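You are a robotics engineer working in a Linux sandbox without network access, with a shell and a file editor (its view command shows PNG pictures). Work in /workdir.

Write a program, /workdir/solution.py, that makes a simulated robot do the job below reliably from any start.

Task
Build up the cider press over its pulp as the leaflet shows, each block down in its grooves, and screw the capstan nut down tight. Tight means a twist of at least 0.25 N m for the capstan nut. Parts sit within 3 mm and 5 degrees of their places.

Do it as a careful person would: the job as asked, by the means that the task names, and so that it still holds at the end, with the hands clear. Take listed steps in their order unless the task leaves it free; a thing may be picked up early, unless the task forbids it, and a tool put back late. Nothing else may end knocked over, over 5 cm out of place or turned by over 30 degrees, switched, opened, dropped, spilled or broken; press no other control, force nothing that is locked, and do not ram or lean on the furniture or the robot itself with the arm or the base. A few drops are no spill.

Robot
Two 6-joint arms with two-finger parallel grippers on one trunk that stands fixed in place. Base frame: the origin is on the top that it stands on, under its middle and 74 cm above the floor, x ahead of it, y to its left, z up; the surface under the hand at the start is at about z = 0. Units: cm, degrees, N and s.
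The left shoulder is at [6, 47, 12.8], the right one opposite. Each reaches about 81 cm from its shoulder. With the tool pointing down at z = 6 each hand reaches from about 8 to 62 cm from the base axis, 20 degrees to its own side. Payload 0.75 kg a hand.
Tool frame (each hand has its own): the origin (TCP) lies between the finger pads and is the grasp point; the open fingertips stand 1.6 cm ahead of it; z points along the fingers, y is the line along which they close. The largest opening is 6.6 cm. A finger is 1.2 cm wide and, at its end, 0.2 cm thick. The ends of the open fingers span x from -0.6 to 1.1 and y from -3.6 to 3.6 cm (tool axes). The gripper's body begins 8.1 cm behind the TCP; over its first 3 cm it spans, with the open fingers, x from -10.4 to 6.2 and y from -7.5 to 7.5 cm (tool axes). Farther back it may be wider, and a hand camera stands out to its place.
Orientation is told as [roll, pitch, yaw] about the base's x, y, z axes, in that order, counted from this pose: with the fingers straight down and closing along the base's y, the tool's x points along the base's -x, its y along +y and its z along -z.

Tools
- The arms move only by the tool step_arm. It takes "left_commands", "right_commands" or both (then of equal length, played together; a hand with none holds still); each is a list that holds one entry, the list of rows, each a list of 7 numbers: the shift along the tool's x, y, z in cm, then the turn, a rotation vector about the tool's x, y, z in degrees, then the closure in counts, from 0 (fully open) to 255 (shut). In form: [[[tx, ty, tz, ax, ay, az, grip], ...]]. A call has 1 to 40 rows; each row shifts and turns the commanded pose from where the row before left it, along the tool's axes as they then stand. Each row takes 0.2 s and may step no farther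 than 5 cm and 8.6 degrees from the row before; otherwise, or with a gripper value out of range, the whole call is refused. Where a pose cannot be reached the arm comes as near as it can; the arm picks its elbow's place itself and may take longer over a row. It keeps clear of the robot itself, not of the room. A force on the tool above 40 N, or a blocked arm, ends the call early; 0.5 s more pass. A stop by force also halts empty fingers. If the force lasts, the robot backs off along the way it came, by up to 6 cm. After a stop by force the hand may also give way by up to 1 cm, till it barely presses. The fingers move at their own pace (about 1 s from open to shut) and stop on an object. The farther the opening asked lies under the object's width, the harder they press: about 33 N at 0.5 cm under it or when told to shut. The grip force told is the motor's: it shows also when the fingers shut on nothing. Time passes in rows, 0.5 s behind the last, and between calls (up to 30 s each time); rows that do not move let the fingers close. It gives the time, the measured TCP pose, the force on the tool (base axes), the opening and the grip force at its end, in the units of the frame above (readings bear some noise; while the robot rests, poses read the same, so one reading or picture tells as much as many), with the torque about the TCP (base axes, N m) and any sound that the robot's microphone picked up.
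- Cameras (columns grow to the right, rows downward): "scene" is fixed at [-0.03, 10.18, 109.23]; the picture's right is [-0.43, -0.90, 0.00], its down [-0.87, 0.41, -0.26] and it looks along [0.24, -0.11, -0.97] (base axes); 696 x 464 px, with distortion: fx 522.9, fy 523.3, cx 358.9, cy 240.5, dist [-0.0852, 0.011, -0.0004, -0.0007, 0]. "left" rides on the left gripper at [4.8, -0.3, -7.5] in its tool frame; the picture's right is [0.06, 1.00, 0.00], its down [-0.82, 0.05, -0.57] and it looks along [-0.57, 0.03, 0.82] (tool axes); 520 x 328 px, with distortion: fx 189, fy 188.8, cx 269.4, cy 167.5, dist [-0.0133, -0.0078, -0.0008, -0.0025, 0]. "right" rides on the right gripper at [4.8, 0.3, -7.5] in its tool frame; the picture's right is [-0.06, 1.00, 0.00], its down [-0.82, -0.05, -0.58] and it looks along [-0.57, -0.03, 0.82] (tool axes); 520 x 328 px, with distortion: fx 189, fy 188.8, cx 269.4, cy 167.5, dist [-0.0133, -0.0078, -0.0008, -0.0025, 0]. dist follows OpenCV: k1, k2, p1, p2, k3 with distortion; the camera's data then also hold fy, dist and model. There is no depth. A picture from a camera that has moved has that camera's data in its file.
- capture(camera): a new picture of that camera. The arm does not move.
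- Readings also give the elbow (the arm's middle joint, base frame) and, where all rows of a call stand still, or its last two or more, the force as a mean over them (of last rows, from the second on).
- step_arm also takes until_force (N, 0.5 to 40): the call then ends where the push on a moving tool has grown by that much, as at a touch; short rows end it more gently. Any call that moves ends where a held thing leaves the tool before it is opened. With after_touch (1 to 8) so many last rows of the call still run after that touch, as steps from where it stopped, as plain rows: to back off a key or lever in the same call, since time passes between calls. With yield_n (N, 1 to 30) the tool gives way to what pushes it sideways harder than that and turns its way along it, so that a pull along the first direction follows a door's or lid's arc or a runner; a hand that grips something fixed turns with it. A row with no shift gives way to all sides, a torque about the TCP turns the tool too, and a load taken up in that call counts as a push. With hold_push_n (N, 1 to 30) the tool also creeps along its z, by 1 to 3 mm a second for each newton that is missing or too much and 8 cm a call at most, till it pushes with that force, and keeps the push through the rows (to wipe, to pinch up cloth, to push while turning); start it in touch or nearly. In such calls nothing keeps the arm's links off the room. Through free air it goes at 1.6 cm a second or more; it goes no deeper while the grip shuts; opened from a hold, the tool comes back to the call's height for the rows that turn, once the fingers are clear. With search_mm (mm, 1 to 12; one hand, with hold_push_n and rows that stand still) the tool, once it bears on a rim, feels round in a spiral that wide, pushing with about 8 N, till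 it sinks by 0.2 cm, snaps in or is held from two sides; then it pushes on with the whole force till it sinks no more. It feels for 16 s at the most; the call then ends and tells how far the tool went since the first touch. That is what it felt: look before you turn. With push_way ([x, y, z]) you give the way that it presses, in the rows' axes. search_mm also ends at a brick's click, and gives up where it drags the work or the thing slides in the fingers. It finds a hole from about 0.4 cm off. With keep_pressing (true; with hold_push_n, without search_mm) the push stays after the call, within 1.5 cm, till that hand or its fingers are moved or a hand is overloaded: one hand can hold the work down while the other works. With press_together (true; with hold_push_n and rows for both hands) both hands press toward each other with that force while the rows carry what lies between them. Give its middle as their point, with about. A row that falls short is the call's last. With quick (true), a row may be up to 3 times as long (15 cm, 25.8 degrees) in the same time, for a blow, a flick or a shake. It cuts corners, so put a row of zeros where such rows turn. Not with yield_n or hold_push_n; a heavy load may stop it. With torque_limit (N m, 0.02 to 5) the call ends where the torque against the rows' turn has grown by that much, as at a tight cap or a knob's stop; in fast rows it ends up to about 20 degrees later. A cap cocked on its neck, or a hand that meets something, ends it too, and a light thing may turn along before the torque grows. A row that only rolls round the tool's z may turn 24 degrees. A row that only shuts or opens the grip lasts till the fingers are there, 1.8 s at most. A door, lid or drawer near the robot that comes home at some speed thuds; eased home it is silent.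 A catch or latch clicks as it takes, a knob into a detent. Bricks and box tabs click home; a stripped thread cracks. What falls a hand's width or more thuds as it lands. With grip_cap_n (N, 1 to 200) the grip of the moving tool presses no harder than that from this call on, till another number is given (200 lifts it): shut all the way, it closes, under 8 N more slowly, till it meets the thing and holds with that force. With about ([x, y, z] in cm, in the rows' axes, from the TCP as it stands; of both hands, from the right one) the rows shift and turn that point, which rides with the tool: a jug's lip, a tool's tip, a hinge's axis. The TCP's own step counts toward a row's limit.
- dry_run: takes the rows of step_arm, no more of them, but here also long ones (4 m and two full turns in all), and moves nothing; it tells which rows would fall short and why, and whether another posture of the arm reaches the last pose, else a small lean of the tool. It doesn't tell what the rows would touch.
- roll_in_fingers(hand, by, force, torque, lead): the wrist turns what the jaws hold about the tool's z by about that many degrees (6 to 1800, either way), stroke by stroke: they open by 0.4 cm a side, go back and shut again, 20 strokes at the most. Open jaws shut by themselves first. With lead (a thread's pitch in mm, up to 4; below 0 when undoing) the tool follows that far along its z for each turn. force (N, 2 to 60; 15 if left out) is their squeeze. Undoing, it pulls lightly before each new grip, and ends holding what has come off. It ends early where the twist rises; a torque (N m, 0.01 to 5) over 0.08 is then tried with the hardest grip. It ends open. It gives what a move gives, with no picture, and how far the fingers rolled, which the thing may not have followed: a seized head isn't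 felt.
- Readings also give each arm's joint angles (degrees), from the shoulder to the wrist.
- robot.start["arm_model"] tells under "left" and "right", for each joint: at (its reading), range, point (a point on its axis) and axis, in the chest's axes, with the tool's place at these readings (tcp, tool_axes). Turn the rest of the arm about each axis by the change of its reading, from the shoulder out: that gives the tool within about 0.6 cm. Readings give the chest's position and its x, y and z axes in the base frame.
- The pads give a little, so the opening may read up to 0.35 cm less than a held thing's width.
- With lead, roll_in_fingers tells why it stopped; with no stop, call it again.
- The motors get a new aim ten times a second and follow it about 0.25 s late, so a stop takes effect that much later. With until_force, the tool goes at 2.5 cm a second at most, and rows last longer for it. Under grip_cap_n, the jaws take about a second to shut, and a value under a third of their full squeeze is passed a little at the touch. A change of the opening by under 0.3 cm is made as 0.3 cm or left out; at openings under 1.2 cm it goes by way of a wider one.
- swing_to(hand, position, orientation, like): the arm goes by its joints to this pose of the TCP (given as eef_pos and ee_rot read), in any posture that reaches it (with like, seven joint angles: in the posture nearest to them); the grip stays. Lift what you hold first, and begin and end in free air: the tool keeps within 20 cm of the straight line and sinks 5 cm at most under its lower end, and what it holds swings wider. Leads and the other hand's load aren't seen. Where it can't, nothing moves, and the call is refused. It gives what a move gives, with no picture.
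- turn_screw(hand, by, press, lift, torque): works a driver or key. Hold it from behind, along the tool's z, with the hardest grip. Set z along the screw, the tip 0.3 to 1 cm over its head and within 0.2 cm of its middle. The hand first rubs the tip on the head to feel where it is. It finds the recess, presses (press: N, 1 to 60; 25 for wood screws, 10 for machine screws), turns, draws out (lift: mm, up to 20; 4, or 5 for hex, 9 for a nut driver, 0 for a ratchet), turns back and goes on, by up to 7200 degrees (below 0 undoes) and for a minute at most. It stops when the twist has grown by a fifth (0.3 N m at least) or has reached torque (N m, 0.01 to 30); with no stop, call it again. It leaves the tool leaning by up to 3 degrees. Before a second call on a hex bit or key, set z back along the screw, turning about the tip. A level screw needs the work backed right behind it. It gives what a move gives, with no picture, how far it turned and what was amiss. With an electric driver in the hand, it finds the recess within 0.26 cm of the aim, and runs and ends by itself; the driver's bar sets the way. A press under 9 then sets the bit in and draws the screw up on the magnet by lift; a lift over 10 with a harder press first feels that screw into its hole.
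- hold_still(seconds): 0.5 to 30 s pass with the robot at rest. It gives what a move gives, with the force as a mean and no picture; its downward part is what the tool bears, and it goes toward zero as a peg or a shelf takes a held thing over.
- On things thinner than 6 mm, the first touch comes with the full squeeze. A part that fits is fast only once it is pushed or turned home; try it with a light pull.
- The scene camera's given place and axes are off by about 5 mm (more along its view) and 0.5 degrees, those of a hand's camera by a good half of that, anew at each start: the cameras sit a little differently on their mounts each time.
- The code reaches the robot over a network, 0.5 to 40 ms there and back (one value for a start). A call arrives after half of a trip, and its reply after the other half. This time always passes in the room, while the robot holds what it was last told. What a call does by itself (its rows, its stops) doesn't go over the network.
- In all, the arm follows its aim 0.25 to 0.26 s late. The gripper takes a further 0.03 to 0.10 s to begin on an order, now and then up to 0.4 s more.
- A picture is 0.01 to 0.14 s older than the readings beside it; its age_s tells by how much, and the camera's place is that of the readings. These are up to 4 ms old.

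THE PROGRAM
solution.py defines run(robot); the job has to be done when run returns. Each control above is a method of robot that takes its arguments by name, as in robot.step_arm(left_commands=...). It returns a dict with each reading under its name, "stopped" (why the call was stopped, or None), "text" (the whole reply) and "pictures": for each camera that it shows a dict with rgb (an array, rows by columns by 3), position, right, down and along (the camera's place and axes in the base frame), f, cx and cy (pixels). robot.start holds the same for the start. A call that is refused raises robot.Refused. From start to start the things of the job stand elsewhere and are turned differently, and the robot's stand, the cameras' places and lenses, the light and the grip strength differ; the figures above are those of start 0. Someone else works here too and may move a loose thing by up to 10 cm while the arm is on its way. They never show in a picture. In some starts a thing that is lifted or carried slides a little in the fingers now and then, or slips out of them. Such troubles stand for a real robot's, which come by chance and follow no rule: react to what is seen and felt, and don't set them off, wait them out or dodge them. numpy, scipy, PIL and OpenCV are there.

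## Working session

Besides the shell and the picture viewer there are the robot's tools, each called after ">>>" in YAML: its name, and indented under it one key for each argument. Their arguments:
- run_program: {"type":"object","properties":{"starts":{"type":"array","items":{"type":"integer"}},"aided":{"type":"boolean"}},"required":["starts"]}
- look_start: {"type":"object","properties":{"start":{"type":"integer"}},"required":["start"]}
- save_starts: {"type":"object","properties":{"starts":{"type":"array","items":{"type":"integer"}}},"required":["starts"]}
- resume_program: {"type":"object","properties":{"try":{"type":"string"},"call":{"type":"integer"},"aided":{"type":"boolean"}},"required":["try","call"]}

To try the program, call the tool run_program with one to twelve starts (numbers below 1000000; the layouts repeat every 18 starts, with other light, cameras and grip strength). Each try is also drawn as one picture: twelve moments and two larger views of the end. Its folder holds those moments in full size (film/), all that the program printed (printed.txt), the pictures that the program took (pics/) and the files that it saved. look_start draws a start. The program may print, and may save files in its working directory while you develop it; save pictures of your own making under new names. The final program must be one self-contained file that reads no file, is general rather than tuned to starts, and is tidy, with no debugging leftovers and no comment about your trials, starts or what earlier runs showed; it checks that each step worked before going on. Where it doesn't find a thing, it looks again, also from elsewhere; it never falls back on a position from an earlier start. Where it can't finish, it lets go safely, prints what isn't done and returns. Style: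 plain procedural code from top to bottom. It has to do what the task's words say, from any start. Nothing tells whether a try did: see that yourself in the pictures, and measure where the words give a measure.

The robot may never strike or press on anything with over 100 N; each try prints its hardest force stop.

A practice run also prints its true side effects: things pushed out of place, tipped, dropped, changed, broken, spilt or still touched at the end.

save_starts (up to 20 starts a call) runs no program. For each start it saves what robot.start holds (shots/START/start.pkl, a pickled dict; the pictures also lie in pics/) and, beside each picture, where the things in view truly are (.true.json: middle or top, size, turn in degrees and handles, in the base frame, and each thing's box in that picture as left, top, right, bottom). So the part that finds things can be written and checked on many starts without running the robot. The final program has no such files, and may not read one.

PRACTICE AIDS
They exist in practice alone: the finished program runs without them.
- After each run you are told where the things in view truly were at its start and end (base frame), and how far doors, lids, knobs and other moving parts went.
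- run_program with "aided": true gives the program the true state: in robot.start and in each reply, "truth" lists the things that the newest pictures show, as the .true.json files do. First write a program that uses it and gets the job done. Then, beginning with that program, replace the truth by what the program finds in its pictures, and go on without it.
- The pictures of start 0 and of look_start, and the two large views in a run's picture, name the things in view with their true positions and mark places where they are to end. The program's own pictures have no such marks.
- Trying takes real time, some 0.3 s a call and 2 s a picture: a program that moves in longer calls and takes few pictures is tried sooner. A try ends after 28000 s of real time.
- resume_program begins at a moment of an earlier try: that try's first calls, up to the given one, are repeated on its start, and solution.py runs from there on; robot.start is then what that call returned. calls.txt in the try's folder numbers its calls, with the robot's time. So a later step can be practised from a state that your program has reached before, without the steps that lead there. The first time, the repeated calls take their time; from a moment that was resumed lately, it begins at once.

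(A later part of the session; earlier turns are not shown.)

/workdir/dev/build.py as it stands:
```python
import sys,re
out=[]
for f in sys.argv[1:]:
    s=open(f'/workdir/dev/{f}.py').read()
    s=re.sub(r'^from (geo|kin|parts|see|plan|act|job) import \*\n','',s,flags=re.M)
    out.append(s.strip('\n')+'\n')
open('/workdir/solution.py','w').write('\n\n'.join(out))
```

>>> run_program:
  starts: [270,271,273,274,276,277,278,280,281,283,284,286]

```text
start 270: the program ran to its end; ended at 801 s after 628 calls; force stops 0; side effects: none; picture: runs/035_start270/film.png
truly, at the start (base frame, cm): half plate middle [23.6, 19.9, 2.9], turned -9.0 degrees; half plate middle [40.9, 21.9, 2.9], turned 91.0 degrees; long block middle [22.0, -29.1, 2.4], turned -52.0 degrees; long block middle [48.1, -30.9, 2.4], turned 178.0 degrees; dark block middle [15.9, -15.8, 1.3], turned -87.0 degrees; dark block middle [47.3, -15.8, 2.4], turned -57.0 degrees; thrust bar middle [31.0, 35.0, 2.7], turned 0.0 degrees; brass collar middle [38.0, -30.5, 2.4], turned -90.0 degrees; capstan nut middle [27.2, -38.9, 2.3], turned 70.0 degrees; basket press middle [32.8, 0.5, 11.9], turned -90.0 degrees; yellow t-shirt middle [42.8, 60.9, 3.3], its own corners (two of the hem, then the upper outer ends) [[41.3, 56.5, 0.1], [40.9, 62.0, 0.1], [40.9, 70.8, 0.1], [48.0, 56.4, 0.1]], the middle of its top edge [43.0, 63.9, 5.7], 19% lying open; cider press board middle [34.0, 0.5, 1.3], turned -90.0 degrees; cider press leaflet middle [62.9, 3.4, 13.3], turned -88.0 degrees
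truly, at the end (base frame, cm): half plate middle [30.4, 0.5, 15.4], turned 90.0 degrees; half plate middle [37.7, 0.4, 15.4], turned -90.0 degrees; long block middle [34.1, -2.8, 16.3], turned 180.0 degrees; long block middle [34.1, 3.8, 16.3], turned 180.0 degrees; dark block middle [30.8, 0.5, 18.3], turned 90.0 degrees; dark block middle [37.4, 0.6, 18.3], turned -90.0 degrees; thrust bar middle [34.0, 0.5, 19.7], turned 1.0 degrees; brass collar middle [34.1, 0.4, 20.6], turned -64.0 degrees; capstan nut middle [34.0, 0.5, 22.1], turned -157.0 degrees; yellow t-shirt middle [42.8, 60.9, 3.3], its own corners (two of the hem, then the upper outer ends) [[41.3, 56.5, 0.1], [40.9, 62.0, 0.1], [40.9, 70.8, 0.1], [48.0, 56.4, 0.1]], the middle of its top edge [43.0, 63.9, 5.7], 19% lying open
The press is built up and the nut is tight (0.60 N m).

start 271: the program ran to its end; ended at 1160 s after 666 calls; force stops 0; side effects: none; picture: runs/035_start271/film.png
truly, at the start (base frame, cm): half plate middle [22.3, 19.5, 2.9], turned -117.0 degrees; half plate middle [39.2, 22.0, 2.9], turned -90.0 degrees; long block middle [26.5, -15.5, 2.4], turned 0.0 degrees; long block middle [45.6, -24.8, 2.4], turned 109.0 degrees; dark block middle [25.9, -30.3, 2.4], turned 89.0 degrees; dark block middle [40.0, -15.5, 2.4], turned 0.0 degrees; thrust bar middle [31.0, 35.0, 2.7], turned 0.0 degrees; brass collar middle [38.0, -30.5, 2.4], turned -90.0 degrees; capstan nut middle [20.2, -33.1, 2.3], turned -94.0 degrees; basket press middle [32.8, 0.5, 11.9], turned -90.0 degrees; cider press board middle [34.0, 0.5, 1.3], turned -90.0 degrees; cider press leaflet middle [62.9, 10.4, 13.3], turned -91.0 degrees
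truly, at the end (base frame, cm): half plate middle [30.3, 0.4, 15.4], turned 90.0 degrees; half plate middle [37.7, 0.5, 15.4], turned -90.0 degrees; long block middle [34.2, -2.8, 16.3], turned 0.0 degrees; long block middle [34.1, 3.8, 16.3], turned 1.0 degrees; dark block middle [30.9, 0.5, 18.3], turned 91.0 degrees; dark block middle [37.4, 0.4, 18.3], turned -89.0 degrees; thrust bar middle [34.0, 0.4, 19.7], turned 179.0 degrees; brass collar middle [33.9, 0.5, 20.6], turned 93.0 degrees; capstan nut middle [34.0, 0.5, 22.1], turned 86.0 degrees; yellow t-shirt middle [42.8, 60.9, 3.3], its own corners (two of the hem, then the upper outer ends) [[41.3, 56.5, 0.1], [40.9, 62.0, 0.1], [40.9, 70.8, 0.1], [48.0, 56.4, 0.1]], the middle of its top edge [43.0, 63.9, 5.7], 19% lying open
Trying again, since the dark block lies 0.2 cm beside and 0.1 cm over its place.
Trying again, since the dark block lies 0.3 cm beside and -0.0 cm over its place.
Trying again, since the press does not show.
Trying again, since the dark block lies 0.2 cm beside and -0.0 cm over its place.
The press is built up and the nut is tight (0.76 N m).

start 273: the program ran to its end; ended at 799 s after 446 calls; force stops 0; side effects: none; picture: runs/035_start273/film.png
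truly, at the start (base frame, cm): half plate middle [20.2, 20.7, 2.9], turned 158.0 degrees; half plate middle [41.7, 19.7, 2.9], turned -113.0 degrees; long block middle [16.0, 1.3, 1.0], turned 94.0 degrees; long block middle [44.4, -26.2, 2.4], turned 90.0 degrees; dark block middle [26.5, -22.0, 2.4], turned 0.0 degrees; dark block middle [47.3, -7.7, 2.4], turned 104.0 degrees; thrust bar middle [31.0, 35.0, 2.7], turned 0.0 degrees; brass collar middle [38.0, -30.5, 2.4], turned -90.0 degrees; capstan nut middle [23.8, -33.3, 2.3], turned 61.0 degrees; basket press middle [32.8, 0.5, 11.9], turned -90.0 degrees; cider press board middle [34.0, 0.5, 1.3], turned -90.0 degrees; cider press leaflet middle [62.2, 11.5, 13.3], turned -90.0 degrees
truly, at the end (base frame, cm): half plate middle [30.4, 0.5, 15.5], turned 90.0 degrees; half plate middle [37.6, 0.5, 15.4], turned -90.0 degrees; long block middle [34.0, 3.8, 16.3], turned 0.0 degrees; long block middle [34.1, -2.8, 16.3], turned 0.0 degrees; dark block middle [30.8, 0.5, 18.3], turned 90.0 degrees; dark block middle [37.4, 0.5, 18.3], turned 90.0 degrees; thrust bar middle [34.1, 0.5, 19.7], turned 180.0 degrees; brass collar middle [34.0, 0.4, 20.6], turned 105.0 degrees; capstan nut middle [34.0, 0.5, 22.1], turned 115.0 degrees; yellow t-shirt middle [42.8, 60.9, 3.3], its own corners (two of the hem, then the upper outer ends) [[41.3, 56.5, 0.1], [40.9, 62.0, 0.1], [40.9, 70.8, 0.1], [48.0, 56.4, 0.1]], the middle of its top edge [43.0, 63.9, 5.7], 19% lying open
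The press is built up and the nut is tight (0.62 N m).

start 274: the program ran to its end; ended at 929 s after 525 calls; force stops 0; side effects: none; picture: runs/035_start274/film.png
truly, at the start (base frame, cm): half plate middle [18.9, 22.5, 2.9], turned 8.0 degrees; half plate middle [39.2, 22.0, 2.9], turned -90.0 degrees; long block middle [25.2, -20.9, 2.4], turned 148.0 degrees; long block middle [43.0, -28.0, 2.4], turned -84.0 degrees; dark block middle [25.3, -27.2, 2.4], turned -6.0 degrees; dark block middle [43.4, -13.4, 2.4], turned -24.0 degrees; thrust bar middle [31.0, 35.0, 2.7], turned 0.0 degrees; brass collar middle [38.0, -30.5, 2.4], turned -90.0 degrees; capstan nut middle [26.4, -36.9, 2.3], turned -156.0 degrees; basket press middle [32.8, 0.5, 11.9], turned -90.0 degrees; cider press board middle [34.0, 0.5, 1.3], turned -90.0 degrees; cider press leaflet middle [63.2, -2.0, 13.3], turned -97.0 degrees
truly, at the end (base frame, cm): half plate middle [37.6, 0.5, 15.4], turned -90.0 degrees; half plate middle [30.3, 0.6, 15.4], turned 90.0 degrees; long block middle [34.0, 3.8, 16.3], turned 180.0 degrees; long block middle [34.0, -2.7, 16.3], turned 180.0 degrees; dark block middle [30.7, 0.4, 18.3], turned -90.0 degrees; dark block middle [37.4, 0.5, 18.3], turned -90.0 degrees; thrust bar middle [33.9, 0.5, 19.7], turned -180.0 degrees; brass collar middle [34.0, 0.4, 20.6], turned 134.0 degrees; capstan nut middle [34.0, 0.5, 22.1], turned 1.0 degrees; yellow t-shirt middle [42.8, 60.9, 3.3], its own corners (two of the hem, then the upper outer ends) [[41.3, 56.5, 0.1], [40.9, 62.0, 0.1], [40.9, 70.8, 0.1], [48.0, 56.4, 0.1]], the middle of its top edge [43.0, 63.9, 5.7], 19% lying open
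The press is built up and the nut is tight (0.61 N m).

start 276: the program ran to its end; ended at 1013 s after 965 calls; force stops 0; side effects: none; picture: runs/035_start276/film.png
truly, at the start (base frame, cm): half plate middle [18.5, 21.6, 2.8], turned 16.0 degrees; half plate middle [42.2, 20.8, 2.9], turned 42.0 degrees; long block middle [24.4, -14.3, 2.4], turned 10.0 degrees; long block middle [49.3, -26.0, 2.4], turned -163.0 degrees; dark block middle [24.5, -38.4, 2.4], turned 87.0 degrees; dark block middle [45.2, -17.4, 2.4], turned -33.0 degrees; thrust bar middle [31.0, 35.0, 2.7], turned 0.0 degrees; brass collar middle [38.0, -30.5, 2.4], turned -90.0 degrees; capstan nut middle [16.9, -2.7, 1.4], turned 88.0 degrees; basket press middle [32.8, 0.5, 11.9], turned -90.0 degrees; cider press board middle [34.0, 0.5, 1.3], turned -90.0 degrees; cider press leaflet middle [63.4, 4.2, 13.3], turned -92.0 degrees
truly, at the end (base frame, cm): half plate middle [37.7, 0.5, 15.4], turned -90.0 degrees; half plate middle [30.4, 0.5, 15.4], turned 90.0 degrees; long block middle [34.0, -2.8, 16.3], turned 0.0 degrees; long block middle [34.1, 3.8, 16.3], turned -180.0 degrees; dark block middle [37.3, 0.5, 18.3], turned 90.0 degrees; dark block middle [30.7, 0.4, 18.3], turned -89.0 degrees; thrust bar middle [34.1, 0.4, 19.7], turned -179.0 degrees; brass collar middle [34.1, 0.4, 20.6], turned -95.0 degrees; capstan nut middle [34.0, 0.5, 22.1], turned 35.0 degrees; yellow t-shirt middle [42.8, 60.9, 3.3], its own corners (two of the hem, then the upper outer ends) [[41.3, 56.5, 0.1], [40.9, 62.0, 0.1], [40.9, 70.8, 0.1], [48.0, 56.4, 0.1]], the middle of its top edge [43.0, 63.9, 5.7], 19% lying open
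Trying again, since the half plate is not where it was.
Trying again, since the right arm cannot reach there.
The press is built up and the nut is tight (0.75 N m).

start 277: the program ran to its end; ended at 867 s after 752 calls; force stops 0; side effects: none; picture: runs/035_start277/film.png
truly, at the start (base frame, cm): half plate middle [17.8, 20.9, 2.7], turned 152.0 degrees; half plate middle [39.2, 22.0, 2.9], turned -90.0 degrees; long block middle [26.5, -15.5, 2.4], turned 0.0 degrees; long block middle [28.8, -38.0, 2.4], turned 180.0 degrees; dark block middle [19.1, -21.4, 2.4], turned -166.0 degrees; dark block middle [40.0, -15.5, 2.4], turned 0.0 degrees; thrust bar middle [31.0, 35.0, 2.7], turned 0.0 degrees; brass collar middle [38.0, -30.5, 2.4], turned -90.0 degrees; capstan nut middle [27.0, -31.5, 2.3], turned -90.0 degrees; basket press middle [32.8, 0.5, 11.9], turned -90.0 degrees; cider press board middle [34.0, 0.5, 1.3], turned -90.0 degrees; cider press leaflet middle [65.4, 0.8, 13.3], turned -89.0 degrees
truly, at the end (base frame, cm): half plate middle [30.3, 0.6, 15.5], turned 90.0 degrees; half plate middle [37.7, 0.6, 15.4], turned -90.0 degrees; long block middle [34.0, -2.7, 16.3], turned 0.0 degrees; long block middle [34.0, 3.9, 16.3], turned 1.0 degrees; dark block middle [30.7, 0.4, 18.3], turned -90.0 degrees; dark block middle [37.3, 0.4, 18.3], turned -90.0 degrees; thrust bar middle [33.9, 0.4, 19.7], turned -180.0 degrees; brass collar middle [34.0, 0.4, 20.6], turned -57.0 degrees; capstan nut middle [34.0, 0.5, 22.1], turned 85.0 degrees; yellow t-shirt middle [42.8, 60.9, 3.3], its own corners (two of the hem, then the upper outer ends) [[41.3, 56.5, 0.1], [40.9, 62.0, 0.1], [40.9, 70.8, 0.1], [48.0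, 56.4, 0.1]], the middle of its top edge [43.0, 63.9, 5.7], 19% lying open
The press is built up and the nut is tight (0.60 N m).

start 278: the program ran to its end; ended at 922 s after 686 calls; force stops 0; side effects: none; picture: runs/035_start278/film.png
truly, at the start (base frame, cm): half plate middle [17.0, 24.4, 2.6], turned -157.0 degrees; half plate middle [43.5, 21.5, 2.9], turned -170.0 degrees; long block middle [26.7, -24.6, 2.4], turned -32.0 degrees; long block middle [47.9, -27.5, 2.4], turned -110.0 degrees; dark block middle [16.6, -24.7, 1.9], turned -113.0 degrees; dark block middle [46.9, -15.0, 2.4], turned -149.0 degrees; thrust bar middle [31.0, 35.0, 2.7], turned 0.0 degrees; brass collar middle [38.0, -30.5, 2.4], turned -90.0 degrees; capstan nut middle [17.5, -35.1, 1.7], turned -17.0 degrees; basket press middle [32.8, 0.5, 11.9], turned -90.0 degrees; cider press board middle [34.0, 0.5, 1.3], turned -90.0 degrees; cider press leaflet middle [63.1, 7.2, 13.3], turned -91.0 degrees
truly, at the end (base frame, cm): half plate middle [37.6, 0.5, 15.4], turned -90.0 degrees; half plate middle [30.4, 0.4, 15.4], turned 90.0 degrees; long block middle [34.1, -2.8, 16.3], turned -179.0 degrees; long block middle [34.0, 3.8, 16.3], turned -180.0 degrees; dark block middle [37.3, 0.5, 18.3], turned 91.0 degrees; dark block middle [30.8, 0.4, 18.3], turned -90.0 degrees; thrust bar middle [34.0, 0.4, 19.7], turned -179.0 degrees; brass collar middle [34.1, 0.4, 20.6], turned 165.0 degrees; capstan nut middle [34.0, 0.5, 22.1], turned 127.0 degrees; yellow t-shirt middle [42.8, 60.9, 3.3], its own corners (two of the hem, then the upper outer ends) [[41.3, 56.5, 0.1], [40.9, 62.0, 0.1], [40.9, 70.8, 0.1], [48.0, 56.4, 0.1]], the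 middle of its top edge [43.0, 63.9, 5.7], 19% lying open
Trying again, since the dark block lies 0.2 cm beside and 0.1 cm over its place.
Trying again, since the right arm was stopped: row 4 (row 4: the arm would meet the robot's body; short by 0.3 cm and 4.0 degrees).
The press is built up and the nut is tight (0.62 N m).

start 280: the program ran to its end; ended at 860 s after 671 calls; force stops 0; side effects: none; picture: runs/035_start280/film.png
truly, at the start (base frame, cm): half plate middle [18.3, 22.6, 2.7], turned -105.0 degrees; half plate middle [42.6, 14.9, 2.9], turned 57.0 degrees; long block middle [20.0, -20.8, 2.4], turned -145.0 degrees; long block middle [43.5, -28.3, 2.4], turned -15.0 degrees; dark block middle [24.8, -33.0, 2.4], turned -95.0 degrees; dark block middle [39.5, -18.8, 2.4], turned -27.0 degrees; thrust bar middle [31.0, 30.0, 2.7], turned 0.0 degrees; brass collar middle [38.0, -35.5, 2.4], turned -90.0 degrees; capstan nut middle [17.4, -35.7, 1.7], turned -61.0 degrees; yellow t-shirt middle [42.8, 55.9, 3.3], its own corners (two of the hem, then the upper outer ends) [[41.3, 51.5, 0.1], [40.9, 57.0, 0.1], [40.9, 65.8, 0.1], [48.0, 51.4, 0.1]], the middle of its top edge [43.0, 58.9, 5.7], 19% lying open; basket press middle [32.8, -4.5, 11.9], turned -90.0 degrees; cider press board middle [34.0, -4.5, 1.3], turned -90.0 degrees; cider press leaflet middle [62.2, -10.8, 13.3], turned -92.0 degrees
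truly, at the end (base frame, cm): half plate middle [30.4, -4.4, 15.4], turned 90.0 degrees; half plate middle [37.6, -4.5, 15.4], turned -90.0 degrees; long block middle [34.0, -7.8, 16.3], turned 180.0 degrees; long block middle [34.0, -1.1, 16.3], turned 0.0 degrees; dark block middle [37.3, -4.5, 18.3], turned -90.0 degrees; dark block middle [30.7, -4.5, 18.3], turned -90.0 degrees; thrust bar middle [34.0, -4.6, 19.7], turned 180.0 degrees; brass collar middle [34.0, -4.5, 20.6], turned 63.0 degrees; capstan nut middle [34.0, -4.5, 22.1], turned 58.0 degrees; yellow t-shirt middle [42.8, 55.9, 3.3], its own corners (two of the hem, then the upper outer ends) [[41.3, 51.5, 0.1], [40.9, 57.0, 0.1], [40.9, 65.8, 0.1], [48.0, 51.4, 0.1]], the middle of its top edge [43.0, 58.9, 5.7], 19% lying open
The press is built up and the nut is tight (0.63 N m).

start 281: the program ran to its end; ended at 809 s after 497 calls; force stops 0; side effects: none; picture: runs/035_start281/film.png
truly, at the start (base frame, cm): half plate middle [18.8, 23.0, 2.8], turned -60.0 degrees; half plate middle [42.0, 16.9, 2.9], turned 174.0 degrees; long block middle [19.3, -15.7, 2.4], turned 178.0 degrees; long block middle [41.0, -37.4, 2.4], turned 146.0 degrees; dark block middle [26.5, -22.0, 2.4], turned 0.0 degrees; dark block middle [37.7, -19.7, 2.4], turned 58.0 degrees; thrust bar middle [31.0, 35.0, 2.7], turned 0.0 degrees; brass collar middle [38.0, -30.5, 2.4], turned -90.0 degrees; capstan nut middle [22.0, -29.4, 2.3], turned -75.0 degrees; basket press middle [32.8, 0.5, 11.9], turned -90.0 degrees; cider press board middle [34.0, 0.5, 1.3], turned -90.0 degrees; cider press leaflet middle [65.4, 7.5, 13.3], turned -89.0 degrees
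truly, at the end (base frame, cm): half plate middle [30.3, 0.5, 15.4], turned 90.0 degrees; half plate middle [37.7, 0.5, 15.4], turned -90.0 degrees; long block middle [34.1, -2.7, 16.3], turned -180.0 degrees; long block middle [34.0, 3.8, 16.3], turned -180.0 degrees; dark block middle [30.7, 0.4, 18.3], turned -89.0 degrees; dark block middle [37.3, 0.5, 18.3], turned 91.0 degrees; thrust bar middle [34.0, 0.4, 19.7], turned 1.0 degrees; brass collar middle [34.0, 0.4, 20.6], turned -118.0 degrees; capstan nut middle [34.0, 0.5, 22.1], turned -145.0 degrees; yellow t-shirt middle [42.8, 60.9, 3.3], its own corners (two of the hem, then the upper outer ends) [[41.3, 56.5, 0.1], [40.9, 62.0, 0.1], [40.9, 70.8, 0.1], [48.0, 56.4, 0.1]], the middle of its top edge [43.0, 63.9, 5.7], 19% lying open
The press is built up and the nut is tight (0.65 N m).

start 283: the program ran to its end; ended at 821 s after 463 calls; force stops 0; side effects: none; picture: runs/035_start283/film.png
truly, at the start (base frame, cm): half plate middle [20.5, 23.9, 2.9], turned -164.0 degrees; half plate middle [39.7, 20.5, 2.9], turned -135.0 degrees; long block middle [26.8, -13.6, 2.4], turned 0.0 degrees; long block middle [43.8, -28.7, 2.4], turned -105.0 degrees; dark block middle [26.5, -22.0, 2.4], turned 0.0 degrees; dark block middle [40.0, -15.5, 2.4], turned 0.0 degrees; thrust bar middle [31.0, 35.0, 2.7], turned 0.0 degrees; brass collar middle [38.0, -30.5, 2.4], turned -90.0 degrees; capstan nut middle [19.6, -29.7, 2.3], turned -7.0 degrees; basket press middle [32.8, 0.5, 11.9], turned -90.0 degrees; cider press board middle [34.0, 0.5, 1.3], turned -90.0 degrees; cider press leaflet middle [64.2, -2.5, 13.3], turned -88.0 degrees
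truly, at the end (base frame, cm): half plate middle [30.3, 0.5, 15.4], turned 90.0 degrees; half plate middle [37.7, 0.5, 15.4], turned -90.0 degrees; long block middle [34.0, -2.8, 16.3], turned 0.0 degrees; long block middle [34.0, 3.9, 16.3], turned 0.0 degrees; dark block middle [30.6, 0.5, 18.3], turned 90.0 degrees; dark block middle [37.3, 0.4, 18.3], turned -90.0 degrees; thrust bar middle [34.1, 0.4, 19.7], turned 180.0 degrees; brass collar middle [34.1, 0.5, 20.6], turned -88.0 degrees; capstan nut middle [34.0, 0.5, 22.1], turned -153.0 degrees; yellow t-shirt middle [42.8, 60.9, 3.3], its own corners (two of the hem, then the upper outer ends) [[41.3, 56.5, 0.1], [40.9, 62.0, 0.1], [40.9, 70.8, 0.1], [48.0, 56.4, 0.1]], the middle of its top edge [43.0, 63.9, 5.7], 19% lying open
The press is built up and the nut is tight (0.64 N m).

start 284: the program ran to its end; ended at 902 s after 493 calls; force stops 0; side effects: none; picture: runs/035_start284/film.png
truly, at the start (base frame, cm): half plate middle [18.8, 23.0, 2.8], turned -28.0 degrees; half plate middle [44.7, 21.2, 2.9], turned -115.0 degrees; long block middle [15.7, -14.0, 1.0], turned 99.0 degrees; long block middle [46.3, -27.1, 2.4], turned -73.0 degrees; dark block middle [26.5, -25.2, 2.4], turned -24.0 degrees; dark block middle [46.0, -14.0, 2.4], turned 159.0 degrees; thrust bar middle [31.0, 35.0, 2.7], turned 0.0 degrees; brass collar middle [38.0, -30.5, 2.4], turned -90.0 degrees; capstan nut middle [24.9, -36.7, 2.3], turned 71.0 degrees; basket press middle [32.8, 0.5, 11.9], turned -90.0 degrees; cider press board middle [34.0, 0.5, 1.3], turned -90.0 degrees; cider press leaflet middle [64.4, -5.5, 13.3], turned -93.0 degrees
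truly, at the end (base frame, cm): half plate middle [30.4, 0.4, 15.5], turned 90.0 degrees; half plate middle [37.6, 0.4, 15.4], turned -90.0 degrees; long block middle [34.0, 3.8, 16.3], turned 0.0 degrees; long block middle [34.0, -2.8, 16.3], turned -180.0 degrees; dark block middle [30.7, 0.5, 18.3], turned 90.0 degrees; dark block middle [37.2, 0.5, 18.3], turned 90.0 degrees; thrust bar middle [34.0, 0.4, 19.7], turned -180.0 degrees; brass collar middle [34.0, 0.4, 20.6], turned -47.0 degrees; capstan nut middle [34.0, 0.5, 22.1], turned -34.0 degrees; yellow t-shirt middle [42.8, 60.9, 3.3], its own corners (two of the hem, then the upper outer ends) [[41.3, 56.5, 0.1], [40.9, 62.0, 0.1], [40.9, 70.8, 0.1], [48.0, 56.4, 0.1]], the middle of its top edge [43.0, 63.9, 5.7], 19% lying open
The press is built up and the nut is tight (0.66 N m).

start 286: the program ran to its end; ended at 966 s after 632 calls; force stops 0; side effects: none; picture: runs/035_start286/film.png
truly, at the start (base frame, cm): half plate middle [12.3, 22.5, 2.6], turned -71.0 degrees; half plate middle [37.2, 18.1, 2.9], turned 15.0 degrees; long block middle [17.5, -12.9, 2.4], turned 7.0 degrees; long block middle [39.9, -27.4, 2.4], turned -71.0 degrees; dark block middle [19.2, -20.9, 2.4], turned 67.0 degrees; dark block middle [43.0, 0.5, 2.4], turned -71.0 degrees; thrust bar middle [26.0, 35.0, 2.7], turned 0.0 degrees; brass collar middle [33.0, -30.5, 2.4], turned -90.0 degrees; capstan nut middle [20.6, -36.7, 2.3], turned -134.0 degrees; basket press middle [27.8, 0.5, 11.9], turned -90.0 degrees; cider press board middle [29.0, 0.5, 1.3], turned -90.0 degrees; cider press leaflet middle [58.9, -2.4, 13.3], turned -91.0 degrees
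truly, at the end (base frame, cm): half plate middle [32.7, 0.5, 15.4], turned -90.0 degrees; half plate middle [25.4, 0.6, 15.4], turned 90.0 degrees; long block middle [29.0, 3.9, 16.3], turned 0.0 degrees; long block middle [29.0, -2.7, 16.3], turned -180.0 degrees; dark block middle [32.3, 0.5, 18.3], turned 90.0 degrees; dark block middle [25.8, 0.4, 18.3], turned -90.0 degrees; thrust bar middle [29.0, 0.4, 19.7], turned -179.0 degrees; brass collar middle [29.1, 0.5, 20.6], turned -75.0 degrees; capstan nut middle [29.0, 0.5, 22.1], turned 61.0 degrees; yellow t-shirt middle [37.8, 60.9, 3.3], its own corners (two of the hem, then the upper outer ends) [[36.3, 56.5, 0.1], [35.9, 62.0, 0.1], [35.9, 70.8, 0.1], [43.0, 56.4, 0.1]], the middle of its top edge [38.0, 63.9, 5.7], 19% lying open
The press is built up and the nut is tight (0.64 N m).
```

```bash
cd /workdir/dev; export OPENBLAS_NUM_THREADS=1; cat e1.py | head -30; python3 e1.py 035; ls ../runs/035_start271 ../runs/035_start271/film
```

```text
# true end errors (relative to the press) of each run; cm
from rl import *
def end_errors(L):
    T=None
    for e in L[::-1]:
        ts=tlist(e['reply'].get('truth'))
        if sum(rough(t)[0] in LEVEL and t['centre'][2]>13 for t in ts if 'centre' in t)==9 and any(t['name']=='basket press' for t in ts): T=ts; break
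    if T is None: return 'not all nine in view/placed'
    p=next(t for t in T if t['name']=='basket press'); P=pose(p['centre'],(0,0,p['yaw']+90))@shift(1.2); out=[]
    for k in LEVEL:
        for t in T:
            if rough(t)[0]==k:
                c=apply(inv(P),t['centre']); due={'half plate':(3.65*np.sign(c[0]),0),'long block':(0,3.3*np.sign(c[1])),'dark block':(3.3*np.sign(c[0]),0)}.get(k,(0,0))
                z={'half plate':15.45,'long block':16.3,'dark block':18.3,'thrust bar':19.7,'collar':20.6,'nut':22.1}[k]
                d=np.linalg.norm(np.r_[c[:2]-due,t['centre'][2]-z]); yaw=abs(wrap(t['yaw']-p['yaw'],90)) if k not in('collar','nut') else 0
                out.append('%s%.2f%s'%(k[0],d,'/%d'%max(yaw,min(t['tilt'],180-t['tilt'] if k in('collar','thrust bar') else 999)) if yaw>1 or 1<t['tilt']<179 or (t['tilt']>90 and k not in('collar','thrust bar')) else ''))
    return '@%d '%e['n']+' '.join(out)+' press %s %s'%(p['centre'],p['yaw'])
if __name__=='__main__':
    for d in sorted(glob.glob(f'/workdir/runs/{sys.argv[1]}*')): print(d[-2:],end_errors(load(os.path.basename(d))))
../runs/035_start271:
calls.txt
film
film.png
pics
printed.txt
solution.py

../runs/035_start271/film:
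00_0s.png
01_49s.png
02_85s.png
03_134s.png
04_185s.png
05_267s.png
06_337s.png
07_487s.png
08_603s.png
09_857s.png
10_1005s.png
11_1160s.pngTraceback (most recent call last):
  File "/workdir/dev/e1.py", line 19, in <module>
    for d in sorted(glob.glob(f'/workdir/runs/{sys.argv[1]}*')): print(d[-2:],end_errors(load(os.path.basename(d))))
                                                                                         ~~~~^^^^^^^^^^^^^^^^^^^^^
  File "/workdir/dev/rl.py", line 10, in load
    with open(d+'/log.pkl','rb') as f:
         ~~~~^^^^^^^^^^^^^^^^^^^
FileNotFoundError: [Errno 2] No such file or directory: '/workdir/runs/035_start270/log.pkl'
```

View /workdir/runs/035_start271/film.png

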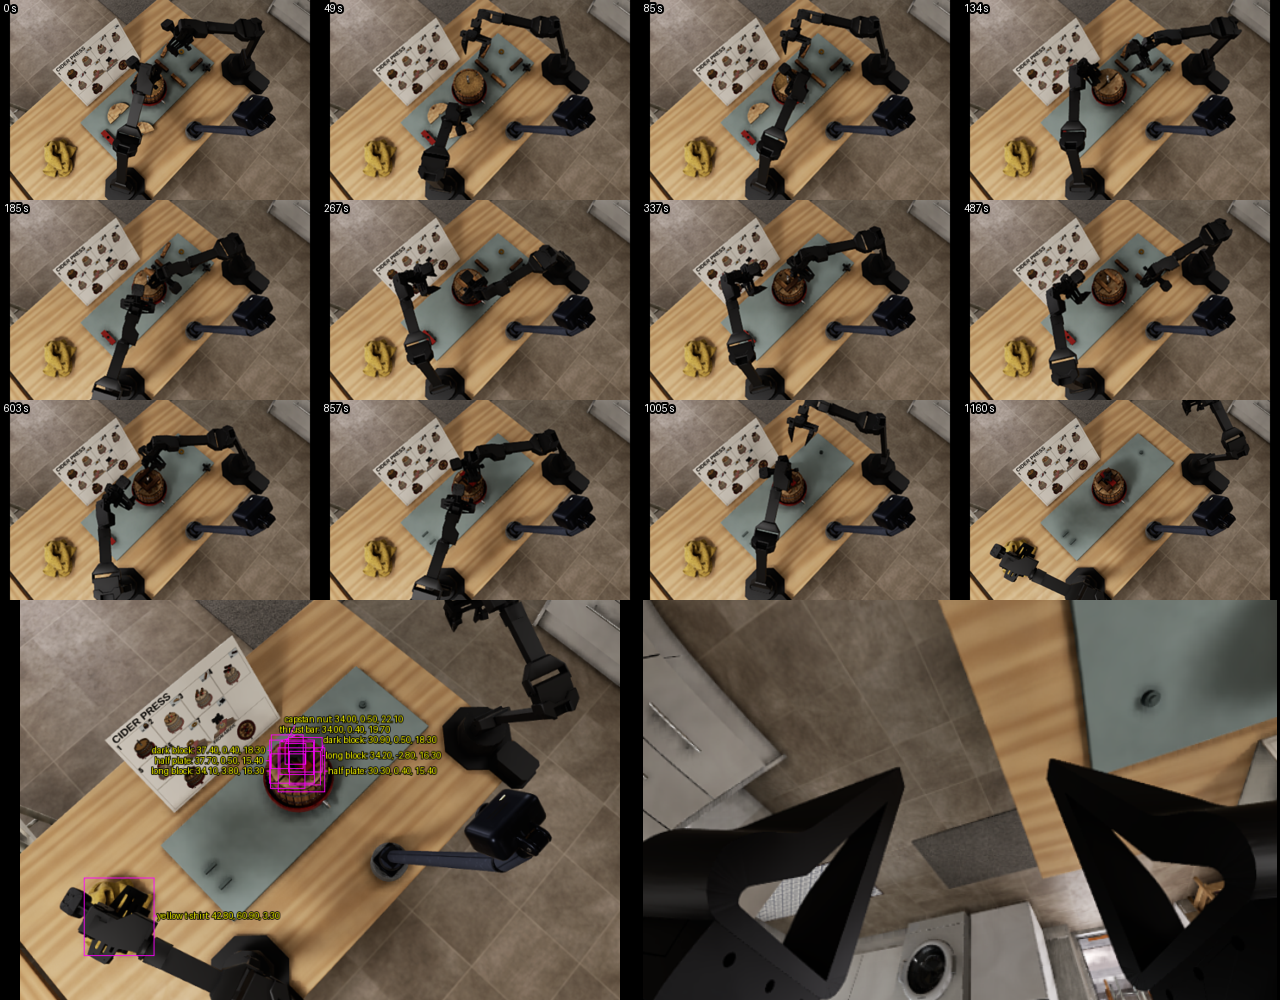

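```bash
cd /workdir/dev; python3 build.py geo kin parts see plan act job harness
```

```text
(no output)
```

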